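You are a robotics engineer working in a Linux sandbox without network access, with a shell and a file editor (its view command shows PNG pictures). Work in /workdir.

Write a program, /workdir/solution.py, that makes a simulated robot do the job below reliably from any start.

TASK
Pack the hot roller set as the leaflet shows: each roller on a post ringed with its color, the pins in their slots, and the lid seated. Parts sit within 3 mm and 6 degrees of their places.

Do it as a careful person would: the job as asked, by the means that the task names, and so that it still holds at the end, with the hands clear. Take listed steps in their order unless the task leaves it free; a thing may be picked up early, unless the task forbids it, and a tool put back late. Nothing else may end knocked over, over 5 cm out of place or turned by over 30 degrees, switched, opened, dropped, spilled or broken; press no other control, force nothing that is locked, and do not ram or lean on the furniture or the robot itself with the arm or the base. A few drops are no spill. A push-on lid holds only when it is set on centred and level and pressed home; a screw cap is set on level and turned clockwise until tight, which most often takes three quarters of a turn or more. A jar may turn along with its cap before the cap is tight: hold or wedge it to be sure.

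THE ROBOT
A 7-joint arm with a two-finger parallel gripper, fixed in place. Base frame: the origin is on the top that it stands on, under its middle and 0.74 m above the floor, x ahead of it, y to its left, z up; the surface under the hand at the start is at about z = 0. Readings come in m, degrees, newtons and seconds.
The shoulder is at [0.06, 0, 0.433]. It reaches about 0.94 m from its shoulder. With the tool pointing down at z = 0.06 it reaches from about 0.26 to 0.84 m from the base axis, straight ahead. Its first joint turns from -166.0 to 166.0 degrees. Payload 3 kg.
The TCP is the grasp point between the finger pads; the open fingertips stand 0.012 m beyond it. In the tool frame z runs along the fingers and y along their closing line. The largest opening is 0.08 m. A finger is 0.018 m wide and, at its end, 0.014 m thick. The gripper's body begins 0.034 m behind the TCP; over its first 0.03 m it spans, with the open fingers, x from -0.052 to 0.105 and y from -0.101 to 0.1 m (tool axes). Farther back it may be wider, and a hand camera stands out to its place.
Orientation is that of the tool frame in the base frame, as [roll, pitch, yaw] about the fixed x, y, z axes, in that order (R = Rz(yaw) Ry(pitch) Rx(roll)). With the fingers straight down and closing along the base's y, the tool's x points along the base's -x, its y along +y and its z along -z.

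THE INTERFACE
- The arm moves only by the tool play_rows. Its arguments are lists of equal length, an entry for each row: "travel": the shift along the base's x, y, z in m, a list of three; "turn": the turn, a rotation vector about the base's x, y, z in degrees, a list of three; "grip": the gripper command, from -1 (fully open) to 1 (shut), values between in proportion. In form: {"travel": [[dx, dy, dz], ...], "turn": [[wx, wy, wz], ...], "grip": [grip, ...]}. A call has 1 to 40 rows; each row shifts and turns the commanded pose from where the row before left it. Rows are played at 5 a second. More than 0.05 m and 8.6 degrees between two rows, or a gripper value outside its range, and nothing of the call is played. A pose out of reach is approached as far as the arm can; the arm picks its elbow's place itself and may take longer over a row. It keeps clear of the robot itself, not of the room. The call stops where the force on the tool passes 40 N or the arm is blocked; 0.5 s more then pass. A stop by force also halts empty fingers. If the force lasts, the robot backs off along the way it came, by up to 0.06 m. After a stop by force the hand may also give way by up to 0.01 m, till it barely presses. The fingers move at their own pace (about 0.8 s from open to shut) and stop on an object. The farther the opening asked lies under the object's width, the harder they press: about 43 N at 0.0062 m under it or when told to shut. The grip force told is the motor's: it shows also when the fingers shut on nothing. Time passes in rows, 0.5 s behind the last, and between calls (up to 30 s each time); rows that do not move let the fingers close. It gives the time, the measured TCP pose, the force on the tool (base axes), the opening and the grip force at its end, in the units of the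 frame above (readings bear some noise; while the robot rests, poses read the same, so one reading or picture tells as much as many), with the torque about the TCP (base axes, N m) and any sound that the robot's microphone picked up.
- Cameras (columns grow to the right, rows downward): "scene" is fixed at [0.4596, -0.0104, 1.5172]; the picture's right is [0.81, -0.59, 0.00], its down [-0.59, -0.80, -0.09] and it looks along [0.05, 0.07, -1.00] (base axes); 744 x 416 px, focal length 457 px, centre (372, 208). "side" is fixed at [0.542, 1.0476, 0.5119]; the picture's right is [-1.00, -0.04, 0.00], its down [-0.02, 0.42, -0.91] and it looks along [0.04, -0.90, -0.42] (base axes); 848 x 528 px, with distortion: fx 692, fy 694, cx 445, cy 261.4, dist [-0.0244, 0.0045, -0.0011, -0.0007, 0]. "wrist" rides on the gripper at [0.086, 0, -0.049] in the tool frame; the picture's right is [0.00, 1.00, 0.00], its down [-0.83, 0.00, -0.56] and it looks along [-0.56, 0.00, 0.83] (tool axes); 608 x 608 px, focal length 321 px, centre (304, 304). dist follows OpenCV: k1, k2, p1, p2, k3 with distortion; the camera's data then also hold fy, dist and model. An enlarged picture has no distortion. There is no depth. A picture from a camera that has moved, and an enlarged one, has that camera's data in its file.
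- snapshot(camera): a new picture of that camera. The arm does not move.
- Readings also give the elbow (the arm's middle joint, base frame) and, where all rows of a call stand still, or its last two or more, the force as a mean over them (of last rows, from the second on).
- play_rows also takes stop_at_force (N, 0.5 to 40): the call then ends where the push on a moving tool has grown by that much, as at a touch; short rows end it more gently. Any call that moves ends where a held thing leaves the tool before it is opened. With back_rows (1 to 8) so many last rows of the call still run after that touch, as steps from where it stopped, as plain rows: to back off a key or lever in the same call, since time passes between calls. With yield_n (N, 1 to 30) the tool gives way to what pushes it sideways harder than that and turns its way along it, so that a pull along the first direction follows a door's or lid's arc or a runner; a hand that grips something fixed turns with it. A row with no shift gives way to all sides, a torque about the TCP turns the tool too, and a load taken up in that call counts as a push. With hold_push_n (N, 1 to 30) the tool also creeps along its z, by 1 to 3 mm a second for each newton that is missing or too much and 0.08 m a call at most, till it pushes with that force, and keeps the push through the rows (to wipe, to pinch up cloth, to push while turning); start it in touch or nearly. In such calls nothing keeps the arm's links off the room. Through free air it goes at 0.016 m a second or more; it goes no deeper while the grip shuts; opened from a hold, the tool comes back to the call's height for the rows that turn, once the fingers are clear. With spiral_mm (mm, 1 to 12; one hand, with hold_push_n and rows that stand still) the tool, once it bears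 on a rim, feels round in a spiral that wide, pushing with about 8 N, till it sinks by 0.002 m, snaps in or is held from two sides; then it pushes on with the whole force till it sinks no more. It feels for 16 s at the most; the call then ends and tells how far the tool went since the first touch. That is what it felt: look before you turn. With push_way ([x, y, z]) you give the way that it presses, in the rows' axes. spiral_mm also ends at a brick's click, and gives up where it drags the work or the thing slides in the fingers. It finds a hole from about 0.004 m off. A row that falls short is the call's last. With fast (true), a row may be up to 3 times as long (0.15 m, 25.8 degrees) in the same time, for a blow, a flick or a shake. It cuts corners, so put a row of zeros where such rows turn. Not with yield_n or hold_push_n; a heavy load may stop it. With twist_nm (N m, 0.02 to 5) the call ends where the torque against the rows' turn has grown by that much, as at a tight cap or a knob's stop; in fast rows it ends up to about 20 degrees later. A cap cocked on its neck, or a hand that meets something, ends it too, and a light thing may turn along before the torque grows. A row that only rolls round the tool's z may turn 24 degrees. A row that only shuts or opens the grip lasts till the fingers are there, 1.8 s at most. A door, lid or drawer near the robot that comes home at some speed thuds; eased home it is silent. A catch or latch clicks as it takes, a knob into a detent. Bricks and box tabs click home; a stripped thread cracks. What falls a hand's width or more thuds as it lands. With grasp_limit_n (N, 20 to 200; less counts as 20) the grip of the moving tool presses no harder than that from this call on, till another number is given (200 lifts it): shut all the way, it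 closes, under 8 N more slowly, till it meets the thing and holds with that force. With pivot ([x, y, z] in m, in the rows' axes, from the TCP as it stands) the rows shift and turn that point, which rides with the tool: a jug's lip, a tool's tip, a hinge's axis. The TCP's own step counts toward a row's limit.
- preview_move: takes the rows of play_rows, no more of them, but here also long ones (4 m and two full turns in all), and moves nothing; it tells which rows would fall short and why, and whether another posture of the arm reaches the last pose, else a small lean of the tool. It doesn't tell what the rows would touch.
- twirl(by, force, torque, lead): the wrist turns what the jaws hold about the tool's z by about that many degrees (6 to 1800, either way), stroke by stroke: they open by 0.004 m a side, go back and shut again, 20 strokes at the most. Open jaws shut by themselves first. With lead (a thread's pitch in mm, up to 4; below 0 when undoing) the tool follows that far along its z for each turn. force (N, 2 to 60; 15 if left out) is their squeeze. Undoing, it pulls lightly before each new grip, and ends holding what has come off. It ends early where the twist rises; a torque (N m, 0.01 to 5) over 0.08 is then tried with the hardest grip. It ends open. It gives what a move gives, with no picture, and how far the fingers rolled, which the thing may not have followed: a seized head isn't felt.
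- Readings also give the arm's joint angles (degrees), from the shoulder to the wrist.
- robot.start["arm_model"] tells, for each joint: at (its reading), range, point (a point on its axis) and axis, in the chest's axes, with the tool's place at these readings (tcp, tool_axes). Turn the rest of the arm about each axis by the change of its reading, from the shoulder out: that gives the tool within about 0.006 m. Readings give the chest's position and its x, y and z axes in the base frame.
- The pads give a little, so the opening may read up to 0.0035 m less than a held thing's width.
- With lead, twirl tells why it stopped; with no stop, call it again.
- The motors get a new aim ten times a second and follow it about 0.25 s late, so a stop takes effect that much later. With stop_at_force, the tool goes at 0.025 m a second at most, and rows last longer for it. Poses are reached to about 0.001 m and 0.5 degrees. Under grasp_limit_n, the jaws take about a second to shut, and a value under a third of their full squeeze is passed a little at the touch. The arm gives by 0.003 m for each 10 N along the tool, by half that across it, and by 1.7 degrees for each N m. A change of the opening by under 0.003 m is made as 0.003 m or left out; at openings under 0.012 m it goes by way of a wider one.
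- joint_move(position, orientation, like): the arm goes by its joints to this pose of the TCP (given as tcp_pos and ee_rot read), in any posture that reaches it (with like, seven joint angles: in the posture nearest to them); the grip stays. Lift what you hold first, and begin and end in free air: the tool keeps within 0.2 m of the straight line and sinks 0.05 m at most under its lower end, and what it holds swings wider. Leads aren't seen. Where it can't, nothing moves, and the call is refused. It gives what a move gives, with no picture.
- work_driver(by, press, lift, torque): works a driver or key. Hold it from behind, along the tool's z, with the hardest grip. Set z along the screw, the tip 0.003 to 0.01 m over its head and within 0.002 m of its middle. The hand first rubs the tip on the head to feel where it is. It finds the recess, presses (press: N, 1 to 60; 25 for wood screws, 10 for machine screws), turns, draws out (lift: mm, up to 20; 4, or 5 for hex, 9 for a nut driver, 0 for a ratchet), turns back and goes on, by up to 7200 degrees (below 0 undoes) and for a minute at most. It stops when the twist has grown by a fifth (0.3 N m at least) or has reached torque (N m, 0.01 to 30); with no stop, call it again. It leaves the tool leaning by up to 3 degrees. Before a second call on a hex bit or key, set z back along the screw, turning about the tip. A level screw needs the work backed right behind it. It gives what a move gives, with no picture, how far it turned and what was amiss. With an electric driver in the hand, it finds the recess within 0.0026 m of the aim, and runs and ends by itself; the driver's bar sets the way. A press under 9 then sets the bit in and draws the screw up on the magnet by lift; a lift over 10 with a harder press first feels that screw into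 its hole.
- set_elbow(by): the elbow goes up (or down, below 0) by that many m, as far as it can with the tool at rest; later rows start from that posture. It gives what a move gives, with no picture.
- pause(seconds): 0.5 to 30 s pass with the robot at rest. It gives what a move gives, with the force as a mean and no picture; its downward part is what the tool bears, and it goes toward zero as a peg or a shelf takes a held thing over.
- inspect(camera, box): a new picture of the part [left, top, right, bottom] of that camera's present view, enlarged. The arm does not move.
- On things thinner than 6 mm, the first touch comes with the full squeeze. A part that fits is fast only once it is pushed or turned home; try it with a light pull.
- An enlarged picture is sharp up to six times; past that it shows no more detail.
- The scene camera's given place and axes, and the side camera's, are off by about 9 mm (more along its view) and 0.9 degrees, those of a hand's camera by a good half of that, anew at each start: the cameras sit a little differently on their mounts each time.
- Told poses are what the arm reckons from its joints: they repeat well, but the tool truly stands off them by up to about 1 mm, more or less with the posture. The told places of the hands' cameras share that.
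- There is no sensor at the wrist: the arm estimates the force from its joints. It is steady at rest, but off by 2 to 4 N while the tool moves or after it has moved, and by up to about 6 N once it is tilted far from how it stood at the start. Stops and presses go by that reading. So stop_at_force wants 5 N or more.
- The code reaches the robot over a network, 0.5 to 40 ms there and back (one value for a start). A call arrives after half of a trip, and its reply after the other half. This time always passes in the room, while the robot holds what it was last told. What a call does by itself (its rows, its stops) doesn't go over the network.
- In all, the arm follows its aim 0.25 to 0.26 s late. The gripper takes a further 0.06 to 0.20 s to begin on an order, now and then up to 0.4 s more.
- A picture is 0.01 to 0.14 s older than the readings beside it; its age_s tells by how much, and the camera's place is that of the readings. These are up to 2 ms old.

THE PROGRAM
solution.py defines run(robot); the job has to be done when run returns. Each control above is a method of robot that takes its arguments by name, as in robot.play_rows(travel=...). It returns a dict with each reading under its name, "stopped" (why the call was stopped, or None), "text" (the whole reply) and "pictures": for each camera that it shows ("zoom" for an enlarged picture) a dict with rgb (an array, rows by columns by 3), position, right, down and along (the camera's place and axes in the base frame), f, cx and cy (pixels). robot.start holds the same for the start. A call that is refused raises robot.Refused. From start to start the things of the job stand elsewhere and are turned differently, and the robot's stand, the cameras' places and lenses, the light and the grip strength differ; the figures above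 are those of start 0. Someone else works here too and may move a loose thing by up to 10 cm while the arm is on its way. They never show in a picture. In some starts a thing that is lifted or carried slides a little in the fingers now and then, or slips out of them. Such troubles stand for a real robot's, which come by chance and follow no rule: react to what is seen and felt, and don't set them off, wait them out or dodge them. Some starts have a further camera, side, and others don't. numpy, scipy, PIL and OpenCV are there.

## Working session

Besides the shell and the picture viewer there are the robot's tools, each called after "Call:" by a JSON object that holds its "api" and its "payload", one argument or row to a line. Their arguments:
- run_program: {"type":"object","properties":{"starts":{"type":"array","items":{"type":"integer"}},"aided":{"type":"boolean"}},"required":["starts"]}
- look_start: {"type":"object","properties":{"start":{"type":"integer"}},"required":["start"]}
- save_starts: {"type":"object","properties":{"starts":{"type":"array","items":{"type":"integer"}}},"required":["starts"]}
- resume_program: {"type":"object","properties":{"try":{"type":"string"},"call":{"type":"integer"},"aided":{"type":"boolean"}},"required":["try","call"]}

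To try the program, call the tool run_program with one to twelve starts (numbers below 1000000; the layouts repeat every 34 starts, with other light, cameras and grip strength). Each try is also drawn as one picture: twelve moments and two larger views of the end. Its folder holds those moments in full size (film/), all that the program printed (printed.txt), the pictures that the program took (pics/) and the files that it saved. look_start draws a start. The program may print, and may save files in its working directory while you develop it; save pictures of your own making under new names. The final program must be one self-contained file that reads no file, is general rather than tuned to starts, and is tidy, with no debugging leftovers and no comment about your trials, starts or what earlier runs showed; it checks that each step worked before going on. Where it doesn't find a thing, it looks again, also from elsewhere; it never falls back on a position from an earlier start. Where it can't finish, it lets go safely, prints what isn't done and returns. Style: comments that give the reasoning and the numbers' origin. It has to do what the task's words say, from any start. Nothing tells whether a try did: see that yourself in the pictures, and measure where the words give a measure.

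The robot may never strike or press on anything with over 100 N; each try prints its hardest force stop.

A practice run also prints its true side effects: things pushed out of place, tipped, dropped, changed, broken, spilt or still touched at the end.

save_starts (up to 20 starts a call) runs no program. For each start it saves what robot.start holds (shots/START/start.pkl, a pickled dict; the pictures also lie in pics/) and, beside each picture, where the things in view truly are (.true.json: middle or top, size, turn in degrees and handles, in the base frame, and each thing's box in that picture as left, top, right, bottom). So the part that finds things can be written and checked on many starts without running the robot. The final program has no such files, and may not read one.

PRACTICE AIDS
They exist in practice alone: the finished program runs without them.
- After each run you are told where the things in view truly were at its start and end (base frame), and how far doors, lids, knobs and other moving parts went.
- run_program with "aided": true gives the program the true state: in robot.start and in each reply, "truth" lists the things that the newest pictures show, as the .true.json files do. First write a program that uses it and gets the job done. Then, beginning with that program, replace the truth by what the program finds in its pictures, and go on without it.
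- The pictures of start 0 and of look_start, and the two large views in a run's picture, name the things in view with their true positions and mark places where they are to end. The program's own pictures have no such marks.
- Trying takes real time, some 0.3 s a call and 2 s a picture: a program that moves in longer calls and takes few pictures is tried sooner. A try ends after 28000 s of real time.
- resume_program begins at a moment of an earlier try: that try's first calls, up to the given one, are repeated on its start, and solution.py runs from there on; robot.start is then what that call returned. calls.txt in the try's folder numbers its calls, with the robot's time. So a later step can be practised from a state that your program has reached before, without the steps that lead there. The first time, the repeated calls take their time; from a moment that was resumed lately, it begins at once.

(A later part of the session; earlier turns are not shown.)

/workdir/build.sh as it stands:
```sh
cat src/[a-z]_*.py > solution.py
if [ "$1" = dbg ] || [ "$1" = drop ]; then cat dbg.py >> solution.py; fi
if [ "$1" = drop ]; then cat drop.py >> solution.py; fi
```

```bash
cd /workdir; J=/tmp/bash_jobs.1000/128bd0079d03; cat $J/rc 2>/dev/null; tail -n 40 $J/stdout | grep -v "unused local" | cut -c1-150; cat $J/stderr; ps aux | grep plantest | head
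```

```text
0
0 triple blank runs
0 la:t30 li:Wt-40 34s
1 la:t40 40s
2 sm:t30 pi:t40\ pi:t50/m-1 pi:t30\ pi:t20\\ li:t10 37s
3 ju:t-40 42s
4 ju:t30 li:t-20 36s
5 li:Wt-20 35s
6 ju:t40 pi:\ li:t-10 44s
7 ju:t40 ju:t30d6 la:t20 36s
8 la:t30 pi:t30 37s
9 la:t20d6 pi:/ 40s
10 ju:t-30 li:Wt-20 31s
11 LEAN LEAN LEAN LEAN LEAN LEAN LEAN LEAN RACK[26, -15]t20 pi:t30 194s
12 pi:t-10/ pi:t20 li:t10 31s
13 38s
14 la:t-40 la:t30 la:t30 li:t10 36s
15 ju:t30 sm:t10 li:Wt-20 36s
16 pi:\ pi:\ pi:/ li:t10 37s
17 sm:t30 li:Wt30 35s
18 38s
19 la:t40 pi:t40 pi:t30 pi:t20\ pi:\ 43s
20 la:t10 pi:t40\ pi:t30\\ 39s
21 li:Wt-40 34s
22 ju:t40 li:Wt-10 41s
23 la:t30 pi:t20/ pi:/ 38s
24 pi:t40 pi:t40 pi:t30 pi:t30 pi:/ 42s
25 li:Wt-30 37s
26 ju:t30 ju:t30 la:t20 pi:t30/ pi:t30/ pi:t30 pi:/ li:t10 34s
27 ju:t30 li:Wt-20 38s
28 la:t50m-2 pi:t20 pi:\ 39s
29 sm:t10 36s
30 ju:t40 pi:\ 35s
31 pi:t30/ pi:/ 32s
32 li:t-20 31s
33 li:Wt-40 31s

real	11m57.311s
user	23m4.122s
sys	0m26.598s
agent     8397  0.0  0.0   4320  2656 ?        S    04:07   0:00 grep plantest
```

```bash
cd /workdir && sh build.sh && cp solution.py good_029.py && grep -c "dev only\|truth" solution.py
```

```text
0
```

Call:
{"api": "run_program", "payload": {
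  "starts": [170,171,172,173,174,175,176,177,178,179,180,181]
}}

```text
start 170: the program ran to its end; ended at 521 s after 397 calls; force stops 0; side effects: none; picture: runs/029_start170/film.png
truly, at the start (base frame, m): roller heater middle [0.527, 0.205, 0.046], turned 138.0 degrees; jumbo roller middle [0.533, -0.122, 0.031], turned -173.0 degrees; jumbo roller middle [0.678, -0.003, 0.031], turned 80.0 degrees; jumbo roller middle [0.577, -0.043, 0.031], turned -25.0 degrees; jumbo roller middle [0.393, -0.036, 0.031], turned -174.0 degrees; large roller middle [0.501, -0.294, 0.031], turned -152.0 degrees; large roller middle [0.195, -0.226, 0.031], turned 10.0 degrees; large roller middle [0.23, -0.022, 0.031], turned -23.0 degrees; small roller middle [0.271, 0.096, 0.031], turned 64.0 degrees; small roller middle [0.37, -0.336, 0.031], turned 129.0 degrees; roller pin middle [0.66, 0.385, 0.035], turned -160.0 degrees; roller pin middle [0.67, 0.357, 0.035], turned -160.0 degrees; roller pin middle [0.68, 0.329, 0.035], turned -160.0 degrees; roller pin middle [0.69, 0.304, 0.035], turned -160.0 degrees; roller pin middle [0.7, 0.276, 0.035], turned -160.0 degrees; roller lid middle [0.817, 0.433, 0.051], turned 134.0 degrees
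truly, at the end (base frame, m): roller heater middle [0.527, 0.205, 0.046], turned 138.0 degrees; jumbo roller middle [0.465, 0.218, 0.077], turned -169.0 degrees; jumbo roller middle [0.506, 0.181, 0.077], turned 69.0 degrees; jumbo roller middle [0.589, 0.108, 0.077], turned -22.0 degrees; jumbo roller middle [0.547, 0.145, 0.077], turned 173.0 degrees; large roller middle [0.601, 0.187, 0.077], turned -147.0 degrees; large roller middle [0.566, 0.218, 0.077], turned 133.0 degrees; large roller middle [0.636, 0.156, 0.077], turned -35.0 degrees; small roller middle [0.502, 0.274, 0.077], turned 112.0 degrees; small roller middle [0.533, 0.247, 0.077], turned 152.0 degrees; roller pin middle [0.46, 0.298, 0.08], turned -42.0 degrees; roller pin middle [0.444, 0.281, 0.08], turned -42.0 degrees; roller pin middle [0.426, 0.261, 0.08], turned -42.0 degrees; roller pin middle [0.476, 0.316, 0.08], turned -42.0 degrees; roller pin middle [0.41, 0.242, 0.08], turned -42.0 degrees; roller lid middle [0.529, 0.205, 0.09], turned 138.0 degrees
Done: all rollers and pins are packed and the lid is seated.

start 171: the program ran to its end; ended at 526 s after 366 calls; force stops 0; side effects: none; picture: runs/029_start171/film.png
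truly, at the start (base frame, m): roller heater middle [0.173, 0.376, 0.046], turned -16.0 degrees; jumbo roller middle [0.216, -0.134, 0.031], turned 1.0 degrees; jumbo roller middle [0.407, 0.306, 0.031], turned -171.0 degrees; jumbo roller middle [0.288, 0.002, 0.031], turned 146.0 degrees; jumbo roller middle [0.433, -0.062, 0.031], turned 144.0 degrees; large roller middle [0.19, 0.107, 0.031], turned 39.0 degrees; large roller middle [0.35, 0.09, 0.031], turned -168.0 degrees; large roller middle [0.434, 0.388, 0.031], turned 4.0 degrees; small roller middle [0.302, 0.143, 0.031], turned -113.0 degrees; small roller middle [0.376, 0.16, 0.031], turned -26.0 degrees; roller pin middle [0.279, 0.545, 0.035], turned -75.0 degrees; roller pin middle [0.308, 0.553, 0.035], turned -75.0 degrees; roller pin middle [0.337, 0.561, 0.035], turned -75.0 degrees; roller pin middle [0.363, 0.568, 0.035], turned -75.0 degrees; roller pin middle [0.392, 0.576, 0.035], turned -75.0 degrees; roller lid middle [0.333, 0.721, 0.051], turned -171.0 degrees
truly, at the end (base frame, m): roller heater middle [0.173, 0.376, 0.046], turned -16.0 degrees; jumbo roller middle [0.129, 0.421, 0.077], turned 136.0 degrees; jumbo roller middle [0.182, 0.406, 0.077], turned -112.0 degrees; jumbo roller middle [0.234, 0.391, 0.077], turned -155.0 degrees; jumbo roller middle [0.076, 0.437, 0.077], turned -112.0 degrees; large roller middle [0.054, 0.374, 0.077], turned -140.0 degrees; large roller middle [0.144, 0.348, 0.077], turned -18.0 degrees; large roller middle [0.099, 0.361, 0.077], turned 138.0 degrees; small roller middle [0.226, 0.324, 0.077], turned -25.0 degrees; small roller middle [0.186, 0.335, 0.077], turned 63.0 degrees; roller pin middle [0.268, 0.297, 0.08], turned -16.0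 degrees; roller pin middle [0.282, 0.346, 0.08], turned -16.0 degrees; roller pin middle [0.275, 0.32, 0.08], turned -16.0 degrees; roller pin middle [0.288, 0.369, 0.08], turned -16.0 degrees; roller pin middle [0.295, 0.392, 0.08], turned -16.0 degrees; roller lid middle [0.172, 0.376, 0.09], turned -16.0 degrees
Done: all rollers and pins are packed and the lid is seated.

start 172: the program ran to its end; ended at 496 s after 382 calls; force stops 0; side effects: none; picture: runs/029_start172/film.png
truly, at the start (base frame, m): roller heater middle [0.272, 0.189, 0.046], turned -94.0 degrees; jumbo roller middle [0.167, -0.252, 0.031], turned -147.0 degrees; jumbo roller middle [0.329, -0.335, 0.031], turned 145.0 degrees; jumbo roller middle [0.354, -0.047, 0.031], turned -169.0 degrees; jumbo roller middle [0.449, 0.07, 0.031], turned -179.0 degrees; large roller middle [0.371, -0.14, 0.031], turned 111.0 degrees; large roller middle [0.446, -0.023, 0.031], turned -68.0 degrees; large roller middle [0.127, 0.247, 0.031], turned -125.0 degrees; small roller middle [0.435, -0.169, 0.031], turned 90.0 degrees; small roller middle [0.485, -0.232, 0.031], turned 112.0 degrees; roller pin middle [0.289, 0.426, 0.035], turned -97.0 degrees; roller pin middle [0.319, 0.422, 0.035], turned -97.0 degrees; roller pin middle [0.349, 0.419, 0.035], turned -97.0 degrees; roller pin middle [0.375, 0.415, 0.035], turned -97.0 degrees; roller pin middle [0.405, 0.412, 0.035], turned -97.0 degrees; roller lid middle [0.401, 0.638, 0.051], turned 125.0 degrees
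truly, at the end (base frame, m): roller heater middle [0.272, 0.189, 0.046], turned -94.0 degrees; jumbo roller middle [0.312, 0.296, 0.077], turned -32.0 degrees; jumbo roller middle [0.308, 0.241, 0.077], turned -115.0 degrees; jumbo roller middle [0.304, 0.186, 0.077], turned -129.0 degrees; jumbo roller middle [0.301, 0.131, 0.077], turned -153.0 degrees; large roller middle [0.245, 0.305, 0.077], turned -133.0 degrees; large roller middle [0.239, 0.211, 0.077], turned 19.0 degrees; large roller middle [0.242, 0.258, 0.077], turned -115.0 degrees; small roller middle [0.232, 0.126, 0.077], turned 146.0 degrees; small roller middle [0.236, 0.167, 0.077], turned -162.0 degrees; roller pin middle [0.242, 0.078, 0.08], turned -94.0 degrees; roller pin middle [0.215, 0.079, 0.08], turned -93.0 degrees; roller pin middle [0.289, 0.075, 0.08], turned -94.0 degrees; roller pin middle [0.265, 0.076, 0.08], turned -94.0 degrees; roller pin middle [0.311, 0.072, 0.08], turned -94.0 degrees; roller lid middle [0.273, 0.19, 0.09], turned 86.0 degrees
Done: all rollers and pins are packed and the lid is seated.

start 173: the program ran to its end; ended at 462 s after 361 calls; force stops 0; side effects: none; picture: runs/029_start173/film.png
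truly, at the start (base frame, m): roller heater middle [0.393, 0.244, 0.046], turned 83.0 degrees; jumbo roller middle [0.21, -0.202, 0.031], turned -71.0 degrees; jumbo roller middle [0.252, 0.339, 0.031], turned 156.0 degrees; jumbo roller middle [0.191, 0.266, 0.031], turned 5.0 degrees; jumbo roller middle [0.193, -0.015, 0.031], turned 131.0 degrees; large roller middle [0.271, 0.005, 0.031], turned -131.0 degrees; large roller middle [0.334, -0.09, 0.031], turned -42.0 degrees; large roller middle [0.382, -0.022, 0.031], turned -171.0 degrees; small roller middle [0.14, 0.347, 0.031], turned -140.0 degrees; small roller middle [0.273, -0.108, 0.031], turned 6.0 degrees; roller pin middle [0.31, 0.464, 0.035], turned -87.0 degrees; roller pin middle [0.34, 0.466, 0.035], turned -87.0 degrees; roller pin middle [0.37, 0.467, 0.035], turned -87.0 degrees; roller pin middle [0.397, 0.469, 0.035], turned -87.0 degrees; roller pin middle [0.427, 0.471, 0.035], turned -87.0 degrees; roller lid middle [0.313, 0.712, 0.051], turned -70.0 degrees
truly, at the end (base frame, m): roller heater middle [0.393, 0.244, 0.046], turned 83.0 degrees; jumbo roller middle [0.361, 0.248, 0.077], turned 12.0 degrees; jumbo roller middle [0.348, 0.139, 0.077], turned 103.0 degrees; jumbo roller middle [0.367, 0.303, 0.077], turned -16.0 degrees; jumbo roller middle [0.354, 0.193, 0.077], turned 49.0 degrees; large roller middle [0.424, 0.22, 0.077], turned -93.0 degrees; large roller middle [0.414, 0.127, 0.077], turned 71.0 degrees; large roller middle [0.419, 0.173, 0.077], turned -73.0 degrees; small roller middle [0.435, 0.304, 0.077], turned 154.0 degrees; small roller middle [0.431, 0.264, 0.077], turned 60.0 degrees; roller pin middle [0.429, 0.353, 0.08], turned -97.0 degrees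; roller pin middle [0.453, 0.351, 0.08], turned -97.0 degrees; roller pin middle [0.407, 0.356, 0.08], turned -97.0 degrees; roller pin middle [0.381, 0.359, 0.08], turned -97.0 degrees; roller pin middle [0.357, 0.363, 0.08], turned -97.0 degrees; roller lid middle [0.392, 0.244, 0.09], turned -97.0 degrees
Done: all rollers and pins are packed and the lid is seated.

start 174: the program ran to its end; ended at 510 s after 377 calls; force stops 0; side effects: none; picture: runs/029_start174/film.png
truly, at the start (base frame, m): roller heater middle [0.461, 0.064, 0.046], turned -132.0 degrees; jumbo roller middle [0.037, -0.18, 0.031], turned -43.0 degrees; jumbo roller middle [0.192, -0.188, 0.031], turned -65.0 degrees; jumbo roller middle [0.11, -0.267, 0.031], turned 111.0 degrees; jumbo roller middle [0.282, -0.271, 0.031], turned 177.0 degrees; large roller middle [0.575, -0.088, 0.031], turned -20.0 degrees; large roller middle [0.347, 0.222, 0.031], turned 165.0 degrees; large roller middle [0.263, -0.089, 0.031], turned -148.0 degrees; small roller middle [0.342, -0.315, 0.031], turned 57.0 degrees; small roller middle [0.621, -0.039, 0.031], turned -24.0 degrees; roller pin middle [0.59, 0.231, 0.035], turned -120.0 degrees; roller pin middle [0.617, 0.216, 0.035], turned -120.0 degrees; roller pin middle [0.643, 0.201, 0.035], turned -120.0 degrees; roller pin middle [0.666, 0.188, 0.035], turned -120.0 degrees; roller pin middle [0.692, 0.173, 0.035], turned -120.0 degrees; roller lid middle [0.786, 0.345, 0.051], turned -81.0 degrees
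truly, at the end (base frame, m): roller heater middle [0.461, 0.064, 0.046], turned -132.0 degrees; jumbo roller middle [0.558, 0.125, 0.077], turned 66.0 degrees; jumbo roller middle [0.447, 0.002, 0.077], turned -17.0 degrees; jumbo roller middle [0.521, 0.084, 0.077], turned -157.0 degrees; jumbo roller middle [0.485, 0.043, 0.077], turned -135.0 degrees; large roller middle [0.448, 0.102, 0.077], turned 44.0 degrees; large roller middle [0.511, 0.172, 0.077], turned -176.0 degrees; large roller middle [0.479, 0.137, 0.077], turned -85.0 degrees; small roller middle [0.418, 0.07, 0.077], turned 120.0 degrees; small roller middle [0.392, 0.039, 0.077], turned -22.0 degrees; roller pin middle [0.422, -0.053, 0.08], turned -132.0 degrees; roller pin middle [0.35, 0.011, 0.08], turned -132.0 degrees; roller pin middle [0.386, -0.02, 0.08], turned -132.0 degrees; roller pin middle [0.404, -0.036, 0.08], turned -132.0 degrees; roller pin middle [0.368, -0.005, 0.08], turned -132.0 degrees; roller lid middle [0.462, 0.064, 0.09], turned -132.0 degrees
Done: all rollers and pins are packed and the lid is seated.

start 175: the program ran to its end; ended at 474 s after 363 calls; force stops 0; side effects: none; picture: runs/029_start175/film.png
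truly, at the start (base frame, m): roller heater middle [0.451, -0.24, 0.046], turned 178.0 degrees; jumbo roller middle [-0.008, -0.31, 0.031], turned -31.0 degrees; jumbo roller middle [0.106, -0.385, 0.031], turned 7.0 degrees; jumbo roller middle [0.27, -0.386, 0.031], turned 153.0 degrees; jumbo roller middle [0.225, -0.288, 0.031], turned 132.0 degrees; large roller middle [0.373, -0.046, 0.031], turned 144.0 degrees; large roller middle [0.289, -0.102, 0.031], turned -144.0 degrees; large roller middle [0.466, -0.071, 0.031], turned 101.0 degrees; small roller middle [0.086, -0.268, 0.031], turned 8.0 degrees; small roller middle [0.167, -0.211, 0.031], turned -176.0 degrees; roller pin middle [0.673, -0.176, 0.035], turned -158.0 degrees; roller pin middle [0.684, -0.204, 0.035], turned -158.0 degrees; roller pin middle [0.695, -0.232, 0.035], turned -158.0 degrees; roller pin middle [0.705, -0.256, 0.035], turned -158.0 degrees; roller pin middle [0.717, -0.284, 0.035], turned -158.0 degrees; roller lid middle [0.889, -0.155, 0.051], turned 75.0 degrees
truly, at the end (base frame, m): roller heater middle [0.451, -0.24, 0.046], turned 178.0 degrees; jumbo roller middle [0.395, -0.271, 0.077], turned 28.0 degrees; jumbo roller middle [0.56, -0.276, 0.077], turned 65.0 degrees; jumbo roller middle [0.505, -0.274, 0.077], turned -180.0 degrees; jumbo roller middle [0.45, -0.272, 0.077], turned 160.0 degrees; large roller middle [0.566, -0.21, 0.077], turned 157.0 degrees; large roller middle [0.52, -0.208, 0.077], turned -116.0 degrees; large roller middle [0.473, -0.206, 0.077], turned 98.0 degrees; small roller middle [0.387, -0.203, 0.077], turned 37.0 degrees; small roller middle [0.428, -0.204, 0.077], turned -148.0 degrees; roller pin middle [0.34, -0.189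, 0.08], turned 178.0 degrees; roller pin middle [0.339, -0.213, 0.08], turned 178.0 degrees; roller pin middle [0.337, -0.285, 0.08], turned 178.0 degrees; roller pin middle [0.337, -0.261, 0.08], turned 178.0 degrees; roller pin middle [0.338, -0.237, 0.08], turned 178.0 degrees; roller lid middle [0.452, -0.241, 0.09], turned -2.0 degrees
Done: all rollers and pins are packed and the lid is seated.

start 176: the program ran to its end; ended at 501 s after 371 calls; force stops 0; side effects: none; picture: runs/029_start176/film.png
truly, at the start (base frame, m): roller heater middle [0.138, 0.317, 0.046], turned 177.0 degrees; jumbo roller middle [0.317, 0.015, 0.031], turned 82.0 degrees; jumbo roller middle [0.372, 0.1, 0.031], turned -146.0 degrees; jumbo roller middle [0.495, 0.054, 0.031], turned 14.0 degrees; jumbo roller middle [0.189, 0.165, 0.031], turned -27.0 degrees; large roller middle [0.568, -0.004, 0.031], turned -118.0 degrees; large roller middle [0.482, -0.18, 0.031], turned -93.0 degrees; large roller middle [0.257, -0.093, 0.031], turned 47.0 degrees; small roller middle [0.442, 0.225, 0.031], turned -124.0 degrees; small roller middle [0.368, 0.337, 0.031], turned 128.0 degrees; roller pin middle [0.107, 0.493, 0.035], turned -112.0 degrees; roller pin middle [0.135, 0.482, 0.035], turned -112.0 degrees; roller pin middle [0.163, 0.471, 0.035], turned -112.0 degrees; roller pin middle [0.187, 0.461, 0.035], turned -112.0 degrees; roller pin middle [0.215, 0.45, 0.035], turned -112.0 degrees; roller lid middle [0.401, 0.747, 0.051], turned -92.0 degrees
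truly, at the end (base frame, m): roller heater middle [0.138, 0.317, 0.046], turned 177.0 degrees; jumbo roller middle [0.247, 0.278, 0.077], turned 138.0 degrees; jumbo roller middle [0.192, 0.281, 0.077], turned -149.0 degrees; jumbo roller middle [0.137, 0.285, 0.077], turned 132.0 degrees; jumbo roller middle [0.082, 0.288, 0.077], turned 120.0 degrees; large roller middle [0.16, 0.35, 0.077], turned -107.0 degrees; large roller middle [0.207, 0.348, 0.077], turned -66.0 degrees; large roller middle [0.254, 0.345, 0.077], turned 163.0 degrees; small roller middle [0.117, 0.353, 0.077], turned -21.0 degrees; small roller middle [0.076, 0.355, 0.077], turned -130.0 degrees; roller pin middle [0.023, 0.274, 0.08], turned -3.0 degrees; roller pin middle [0.028, 0.369, 0.08], turned -3.0 degrees; roller pin middle [0.027, 0.348, 0.08], turned 177.0 degrees; roller pin middle [0.026, 0.323, 0.08], turned 177.0 degrees; roller pin middle [0.025, 0.3, 0.08], turned 177.0 degrees; roller lid middle [0.139, 0.318, 0.09], turned -3.0 degrees
Done: all rollers and pins are packed and the lid is seated.

start 177: the program ran to its end; ended at 481 s after 362 calls; force stops 0; side effects: none; picture: runs/029_start177/film.png
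truly, at the start (base frame, m): roller heater middle [0.382, 0.033, 0.046], turned 38.0 degrees; jumbo roller middle [0.174, -0.198, 0.031], turned 171.0 degrees; jumbo roller middle [0.184, -0.074, 0.031], turned 19.0 degrees; jumbo roller middle [0.248, -0.172, 0.031], turned -37.0 degrees; jumbo roller middle [0.108, -0.37, 0.031], turned 111.0 degrees; large roller middle [0.224, -0.249, 0.031], turned -108.0 degrees; large roller middle [0.278, -0.279, 0.031], turned -35.0 degrees; large roller middle [0.341, -0.238, 0.031], turned 11.0 degrees; small roller middle [0.328, -0.45, 0.031], turned -143.0 degrees; small roller middle [0.301, -0.385, 0.031], turned -33.0 degrees; roller pin middle [0.513, 0.194, 0.035], turned -133.0 degrees; roller pin middle [0.536, 0.174, 0.035], turned -133.0 degrees; roller pin middle [0.558, 0.154, 0.035], turned -133.0 degrees; roller pin middle [0.577, 0.136, 0.035], turned -133.0 degrees; roller pin middle [0.599, 0.115, 0.035], turned -133.0 degrees; roller lid middle [0.722, 0.258, 0.051], turned -6.0 degrees
truly, at the end (base frame, m): roller heater middle [0.382, 0.033, 0.046], turned 38.0 degrees; jumbo roller middle [0.319, 0.024, 0.077], turned -151.0 degrees; jumbo roller middle [0.406, 0.091, 0.077], turned 56.0 degrees; jumbo roller middle [0.362, 0.058, 0.077], turned 30.0 degrees; jumbo roller middle [0.275, -0.009, 0.077], turned -166.0 degrees; large roller middle [0.387, -0.008, 0.077], turned -23.0 degrees; large roller middle [0.313, -0.065, 0.077], turned 2.0 degrees; large roller middle [0.35, -0.036, 0.077], turned 94.0 degrees; small roller middle [0.455, 0.044, 0.077], turned -91.0 degrees; small roller middle [0.422, 0.019, 0.077], turned 36.0 degrees; roller pin middle [0.501, 0.064, 0.08], turned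 -143.0 degrees; roller pin middle [0.473, 0.101, 0.08], turned -142.0 degrees; roller pin middle [0.443, 0.139, 0.08], turned -142.0 degrees; roller pin middle [0.457, 0.12, 0.08], turned -142.0 degrees; roller pin middle [0.487, 0.082, 0.08], turned -142.0 degrees; roller lid middle [0.382, 0.032, 0.09], turned 37.0 degrees
Done: all rollers and pins are packed and the lid is seated.

start 178: the program ran to its end; ended at 491 s after 367 calls; force stops 0; side effects: none; picture: runs/029_start178/film.png
truly, at the start (base frame, m): roller heater middle [0.412, 0.001, 0.046], turned -144.0 degrees; jumbo roller middle [0.36, -0.262, 0.031], turned -97.0 degrees; jumbo roller middle [0.317, -0.349, 0.031], turned -79.0 degrees; jumbo roller middle [0.205, -0.414, 0.031], turned 27.0 degrees; jumbo roller middle [0.257, 0.094, 0.031], turned 64.0 degrees; large roller middle [0.199, -0.133, 0.031], turned 9.0 degrees; large roller middle [0.126, -0.36, 0.031], turned -35.0 degrees; large roller middle [0.457, -0.162, 0.031], turned -61.0 degrees; small roller middle [0.259, -0.22, 0.031], turned -65.0 degrees; small roller middle [0.156, -0.213, 0.031], turned 27.0 degrees; roller pin middle [0.509, 0.214, 0.035], turned -128.0 degrees; roller pin middle [0.533, 0.195, 0.035], turned -128.0 degrees; roller pin middle [0.556, 0.177, 0.035], turned -128.0 degrees; roller pin middle [0.578, 0.16, 0.035], turned -128.0 degrees; roller pin middle [0.601, 0.142, 0.035], turned -128.0 degrees; roller lid middle [0.781, 0.277, 0.051], turned 133.0 degrees
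truly, at the end (base frame, m): roller heater middle [0.412, 0.001, 0.046], turned -144.0 degrees; jumbo roller middle [0.387, -0.057, 0.077], turned -76.0 degrees; jumbo roller middle [0.43, -0.025, 0.077], turned -27.0 degrees; jumbo roller middle [0.519, 0.039, 0.077], turned 94.0 degrees; jumbo roller middle [0.475, 0.007, 0.077], turned 39.0 degrees; large roller middle [0.483, 0.096, 0.077], turned 90.0 degrees; large roller middle [0.446, 0.069, 0.077], turned 91.0 degrees; large roller middle [0.407, 0.041, 0.077], turned -10.0 degrees; small roller middle [0.339, -0.009, 0.077], turned -30.0 degrees; small roller middle [0.372, 0.015, 0.077], turned 94.0 degrees; roller pin middle [0.32, -0.065, 0.08], turned -144.0 degrees; roller pin middle [0.292, -0.027, 0.08], turned -144.0 degrees; roller pin middle [0.349, -0.104, 0.08], turned -144.0 degrees; roller pin middle [0.334, -0.085, 0.08], turned -144.0 degrees; roller pin middle [0.306, -0.046, 0.08], turned -144.0 degrees; roller lid middle [0.413, 0.001, 0.09], turned -144.0 degrees
Done: all rollers and pins are packed and the lid is seated.

start 179: the program ran to its end; ended at 525 s after 375 calls; force stops 1, the hardest at 40 N; side effects: none; picture: runs/029_start179/film.png
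truly, at the start (base frame, m): roller heater middle [0.379, 0.023, 0.046], turned -51.0 degrees; jumbo roller middle [0.774, -0.263, 0.031], turned -73.0 degrees; jumbo roller middle [0.726, -0.049, 0.031], turned -106.0 degrees; jumbo roller middle [0.733, -0.162, 0.031], turned 174.0 degrees; jumbo roller middle [0.505, -0.171, 0.031], turned 131.0 degrees; large roller middle [0.573, -0.133, 0.031], turned 170.0 degrees; large roller middle [0.543, -0.385, 0.031], turned 78.0 degrees; large roller middle [0.527, 0.115, 0.031], turned -138.0 degrees; small roller middle [0.574, 0.038, 0.031], turned -6.0 degrees; small roller middle [0.458, 0.152, 0.031], turned -11.0 degrees; roller pin middle [0.223, 0.219, 0.035], turned -30.0 degrees; roller pin middle [0.238, 0.245, 0.035], turned -30.0 degrees; roller pin middle [0.253, 0.271, 0.035], turned -30.0 degrees; roller pin middle [0.266, 0.294, 0.035], turned -30.0 degrees; roller pin middle [0.281, 0.32, 0.035], turned -30.0 degrees; roller lid middle [0.078, 0.424, 0.051], turned 141.0 degrees
truly, at the end (base frame, m): roller heater middle [0.379, 0.023, 0.046], turned -51.0 degrees; jumbo roller middle [0.403, 0.044, 0.077], turned -34.0 degrees; jumbo roller middle [0.369, 0.087, 0.077], turned -127.0 degrees; jumbo roller middle [0.439, 0.002, 0.077], turned 168.0 degrees; jumbo roller middle [0.334, 0.129, 0.077], turned -144.0 degrees; large roller middle [0.339, 0.017, 0.077], turned 149.0 degrees; large roller middle [0.31, 0.054, 0.077], turned 88.0 degrees; large roller middle [0.28, 0.09, 0.077], turned -174.0 degrees; small roller middle [0.367, -0.017, 0.077], turned -59.0 degrees; small roller middle [0.393, -0.049, 0.077], turned 150.0 degrees; roller pin middle [0.412, -0.095, 0.08], turned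 129.0 degrees; roller pin middle [0.45, -0.065, 0.08], turned 129.0 degrees; roller pin middle [0.433, -0.079, 0.08], turned 129.0 degrees; roller pin middle [0.47, -0.048, 0.08], turned 129.0 degrees; roller pin middle [0.488, -0.033, 0.08], turned 129.0 degrees; roller lid middle [0.379, 0.024, 0.09], turned -51.0 degrees
Done: all rollers and pins are packed and the lid is seated.

start 180: the program ran to its end; ended at 556 s after 430 calls; force stops 0; side effects: none; picture: runs/029_start180/film.png
truly, at the start (base frame, m): roller heater middle [0.217, 0.521, 0.046], turned 179.0 degrees; jumbo roller middle [0.198, 0.195, 0.031], turned 4.0 degrees; jumbo roller middle [0.313, 0.148, 0.031], turned 95.0 degrees; jumbo roller middle [0.301, 0.278, 0.031], turned -108.0 degrees; jumbo roller middle [0.225, -0.031, 0.031], turned 67.0 degrees; large roller middle [0.056, 0.356, 0.031], turned 13.0 degrees; large roller middle [0.292, 0.207, 0.031], turned 62.0 degrees; large roller middle [0.355, 0.07, 0.031], turned 101.0 degrees; small roller middle [0.385, 0.351, 0.031], turned 87.0 degrees; small roller middle [0.427, -0.025, 0.031], turned -154.0 degrees; roller pin middle [0.11, 0.668, 0.035], turned -82.0 degrees; roller pin middle [0.14, 0.672, 0.035], turned -82.0 degrees; roller pin middle [0.169, 0.676, 0.035], turned -82.0 degrees; roller pin middle [0.196, 0.68, 0.035], turned -82.0 degrees; roller pin middle [0.226, 0.684, 0.035], turned -82.0 degrees; roller lid middle [0.221, 0.836, 0.051], turned -3.0 degrees
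truly, at the end (base frame, m): roller heater middle [0.216, 0.521, 0.046], turned 179.0 degrees; jumbo roller middle [0.271, 0.488, 0.077], turned 78.0 degrees; jumbo roller middle [0.325, 0.487, 0.077], turned 80.0 degrees; jumbo roller middle [0.217, 0.488, 0.077], turned -49.0 degrees; jumbo roller middle [0.161, 0.49, 0.077], turned -158.0 degrees; large roller middle [0.331, 0.554, 0.077], turned -46.0 degrees; large roller middle [0.284, 0.555, 0.077], turned 61.0 degrees; large roller middle [0.237, 0.556, 0.077], turned 101.0 degrees; small roller middle [0.152, 0.557, 0.077], turned 161.0 degrees; small roller middle [0.193, 0.556, 0.077], turned -19.0 degrees; roller pin middle [0.102, 0.475, 0.08], turned 179.0 degrees; roller pin middle [0.104, 0.571, 0.08], turned -1.0 degrees; roller pin middle [0.103, 0.499, 0.08], turned -1.0 degrees; roller pin middle [0.104, 0.523, 0.08], turned -1.0 degrees; roller pin middle [0.104, 0.545, 0.08], turned -1.0 degrees; roller lid middle [0.216, 0.521, 0.09], turned -1.0 degrees
Setback: there is no free way for the arm.
Done: all rollers and pins are packed and the lid is seated.

start 181: the program ran to its end; ended at 547 s after 403 calls; force stops 0; side effects: none; picture: runs/029_start181/film.png
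truly, at the start (base frame, m): roller heater middle [0.178, -0.348, 0.046], turned -162.0 degrees; jumbo roller middle [0.285, -0.784, 0.031], turned 73.0 degrees; jumbo roller middle [0.392, -0.65, 0.031], turned -79.0 degrees; jumbo roller middle [0.502, -0.661, 0.031], turned -131.0 degrees; jumbo roller middle [0.176, -0.652, 0.031], turned 176.0 degrees; large roller middle [0.171, -0.514, 0.031], turned 130.0 degrees; large roller middle [0.292, -0.524, 0.031], turned -97.0 degrees; large roller middle [0.454, -0.366, 0.031], turned 127.0 degrees; small roller middle [0.451, -0.46, 0.031], turned -41.0 degrees; small roller middle [0.349, -0.529, 0.031], turned -38.0 degrees; roller pin middle [0.168, -0.13, 0.035], turned -92.0 degrees; roller pin middle [0.198, -0.131, 0.035], turned -92.0 degrees; roller pin middle [0.228, -0.131, 0.035], turned -92.0 degrees; roller pin middle [0.255, -0.132, 0.035], turned -92.0 degrees; roller pin middle [0.285, -0.133, 0.035], turned -92.0 degrees; roller lid middle [0.38, 0.111, 0.051], turned -49.0 degrees
truly, at the end (base frame, m): roller heater middle [0.178, -0.348, 0.046], turned -162.0 degrees; jumbo roller middle [0.24, -0.362, 0.077], turned 91.0 degrees; jumbo roller middle [0.293, -0.344, 0.077], turned -61.0 degrees; jumbo roller middle [0.136, -0.395, 0.077], turned -175.0 degrees; jumbo roller middle [0.188, -0.378, 0.077], turned -151.0 degrees; large roller middle [0.231, -0.294, 0.077], turned 132.0 degrees; large roller middle [0.187, -0.309, 0.077], turned -19.0 degrees; large roller middle [0.276, -0.28, 0.077], turned -154.0 degrees; small roller middle [0.145, -0.322, 0.077], turned -27.0 degrees; small roller middle [0.105, -0.334, 0.077], turned -3.0 degrees; roller pin middle [0.086, -0.429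, 0.08], turned 18.0 degrees; roller pin middle [0.071, -0.381, 0.08], turned 18.0 degrees; roller pin middle [0.079, -0.406, 0.08], turned 18.0 degrees; roller pin middle [0.064, -0.361, 0.08], turned 18.0 degrees; roller pin middle [0.056, -0.336, 0.08], turned 18.0 degrees; roller lid middle [0.179, -0.348, 0.09], turned -162.0 degrees
Setback: the lid slipped out of the fingers.
Done: all rollers and pins are packed and the lid is seated.
```

```bash
cd /workdir; cmp solution.py good_029.py; ls runs/029_start179; cat runs/029_start179/printed.txt; grep -v "play_rows$\|snapshot$\|preview_move$\|set_elbow$" runs/029_start179/calls.txt | head; grep -v "play_rows$\|snapshot$\|preview_move$\|set_elbow$" runs/029_start180/calls.txt | head; ls runs/029_start179/pics | wc -l; ls runs/029_start179/pics | tail -4
```

```text
calls.txt
film
film.png
pics
printed.txt
solution.py
Done: all rollers and pins are packed and the lid is seated.
275 388.1 s joint_move
128
414_wrist.json
414_wrist.png
417_wrist.json
417_wrist.png
```

View /workdir/runs/029_start179/film.png

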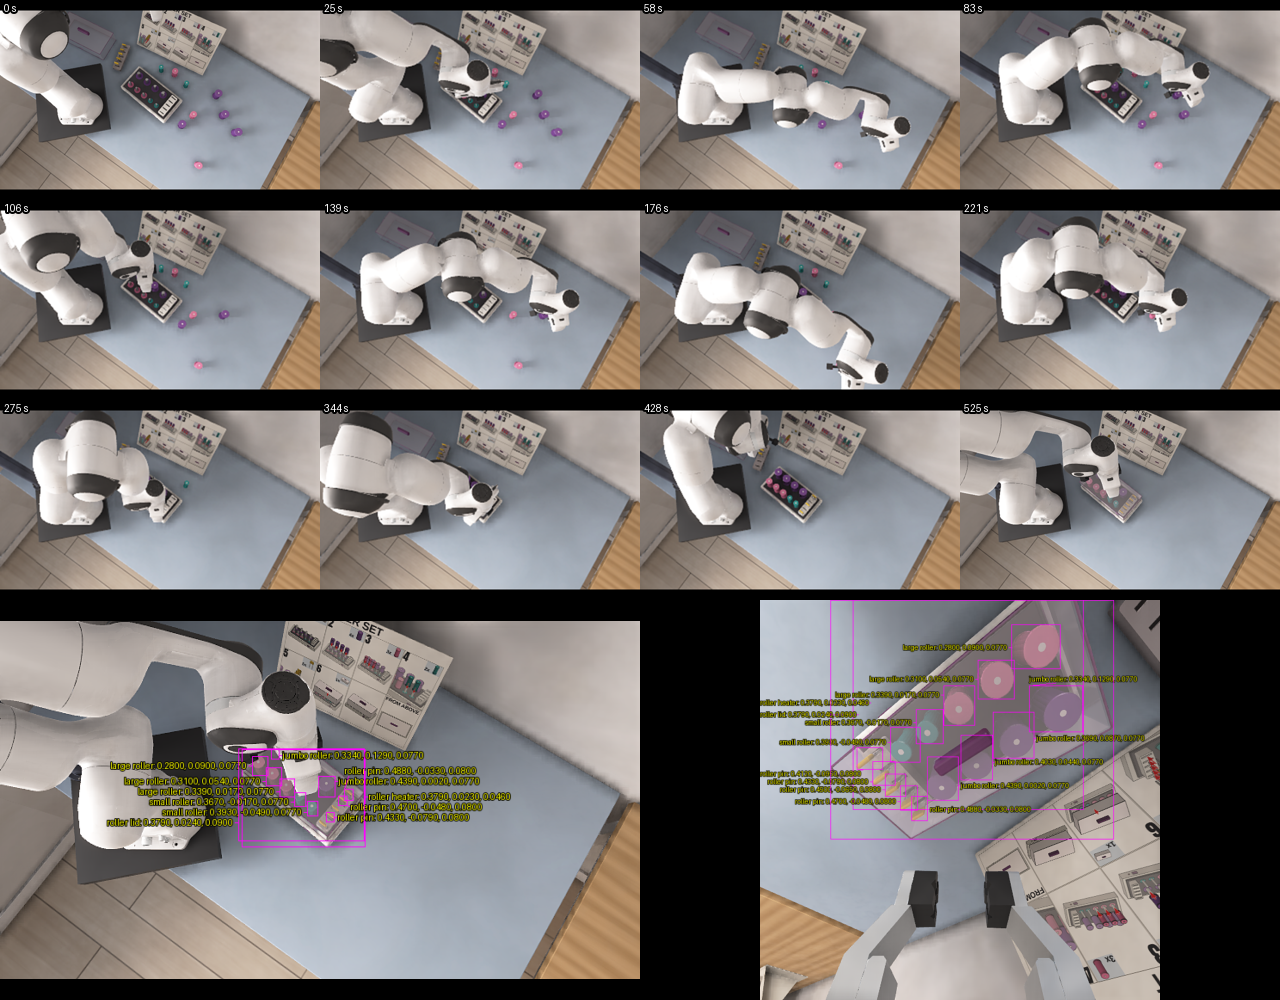

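```bash
cd /workdir && cmp solution.py good_029.py && echo same && wc -l solution.py && cat build.sh && ls runs/029_start179 && cat runs/029_start179/printed.txt && cat runs/029_start179/calls.txt | head -150
```

```text
same
2011 solution.py
cat src/[a-z]_*.py > solution.py
if [ "$1" = dbg ] || [ "$1" = drop ]; then cat dbg.py >> solution.py; fi
if [ "$1" = drop ]; then cat drop.py >> solution.py; fi
calls.txt
film
film.png
pics
printed.txt
solution.py
Done: all rollers and pins are packed and the lid is seated.
1 1.1 s play_rows
2 1.2 s preview_move
3 4.9 s play_rows
4 4.9 s snapshot
5 4.9 s preview_move
6 6.9 s play_rows
7 6.9 s snapshot
8 6.9 s preview_move
9 8.8 s play_rows
10 8.8 s snapshot
11 8.9 s preview_move
12 10.8 s play_rows
13 10.8 s snapshot
14 10.9 s preview_move
15 12.8 s play_rows
16 13.9 s set_elbow
17 13.9 s snapshot
18 14.0 s preview_move
19 15.9 s play_rows
20 16.9 s set_elbow
21 16.9 s snapshot
22 17.0 s preview_move
23 18.9 s play_rows
24 20.0 s set_elbow
25 20.0 s snapshot
26 21.4 s preview_move
27 25.3 s play_rows
28 25.3 s snapshot
29 25.4 s preview_move
30 29.1 s play_rows
31 29.1 s snapshot
32 29.1 s preview_move
33 32.3 s play_rows
34 32.3 s snapshot
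35 32.3 s preview_move
36 36.0 s play_rows
37 36.1 s snapshot
38 43.4 s preview_move
39 43.4 s preview_move
40 44.5 s play_rows
41 44.5 s preview_move
42 51.3 s play_rows
43 51.3 s snapshot
44 52.2 s play_rows
45 53.2 s play_rows
46 55.9 s play_rows
47 57.5 s play_rows
48 59.5 s play_rows
49 60.4 s play_rows
50 60.4 s preview_move
51 64.9 s play_rows
52 64.9 s snapshot
53 65.9 s play_rows
54 69.6 s play_rows
55 70.3 s play_rows
56 71.3 s play_rows
57 72.6 s play_rows
58 72.6 s snapshot
59 77.3 s preview_move
60 77.3 s preview_move
61 78.2 s play_rows
62 78.2 s preview_move
63 81.5 s play_rows
64 81.5 s snapshot
65 82.5 s play_rows
66 83.5 s play_rows
67 86.2 s play_rows
68 87.7 s play_rows
69 89.6 s play_rows
70 90.5 s play_rows
71 90.5 s preview_move
72 94.5 s play_rows
73 94.5 s snapshot
74 95.5 s play_rows
75 99.1 s play_rows
76 99.8 s play_rows
77 100.7 s play_rows
78 102.0 s play_rows
79 102.0 s snapshot
80 106.5 s preview_move
81 106.5 s preview_move
82 107.4 s play_rows
83 107.4 s preview_move
84 110.5 s play_rows
85 110.5 s snapshot
86 111.5 s play_rows
87 112.5 s play_rows
88 115.2 s play_rows
89 116.7 s play_rows
90 118.6 s play_rows
91 119.5 s play_rows
92 119.5 s preview_move
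93 123.6 s play_rows
94 123.6 s snapshot
95 124.6 s play_rows
96 128.1 s play_rows
97 129.6 s play_rows
98 130.9 s play_rows
99 130.9 s snapshot
100 133.2 s preview_move
101 133.2 s preview_move
102 134.1 s play_rows
103 134.2 s preview_move
104 138.7 s play_rows
105 138.7 s snapshot
106 139.7 s play_rows
107 140.6 s play_rows
108 143.3 s play_rows
109 144.7 s play_rows
110 146.6 s play_rows
111 147.5 s play_rows
112 147.5 s preview_move
113 151.3 s play_rows
114 151.3 s snapshot
115 152.2 s play_rows
116 155.8 s play_rows
117 157.0 s play_rows
118 158.3 s play_rows
119 158.3 s snapshot
120 162.1 s preview_move
121 162.2 s preview_move
122 163.1 s play_rows
123 163.1 s preview_move
124 166.8 s play_rows
125 167.8 s set_elbow
126 167.8 s snapshot
127 168.8 s play_rows
128 169.7 s play_rows
129 172.4 s play_rows
130 173.3 s play_rows
131 175.2 s play_rows
132 176.2 s play_rows
133 176.2 s preview_move
134 180.9 s play_rows
135 180.9 s snapshot
136 181.9 s play_rows
137 185.4 s play_rows
138 186.8 s play_rows
139 188.1 s play_rows
140 188.1 s snapshot
141 192.0 s preview_move
142 192.1 s preview_move
143 193.2 s play_rows
144 193.2 s preview_move
145 195.9 s play_rows
146 195.9 s snapshot
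147 196.9 s play_rows
148 197.8 s play_rows
149 200.6 s play_rows
150 201.5 s play_rows
```

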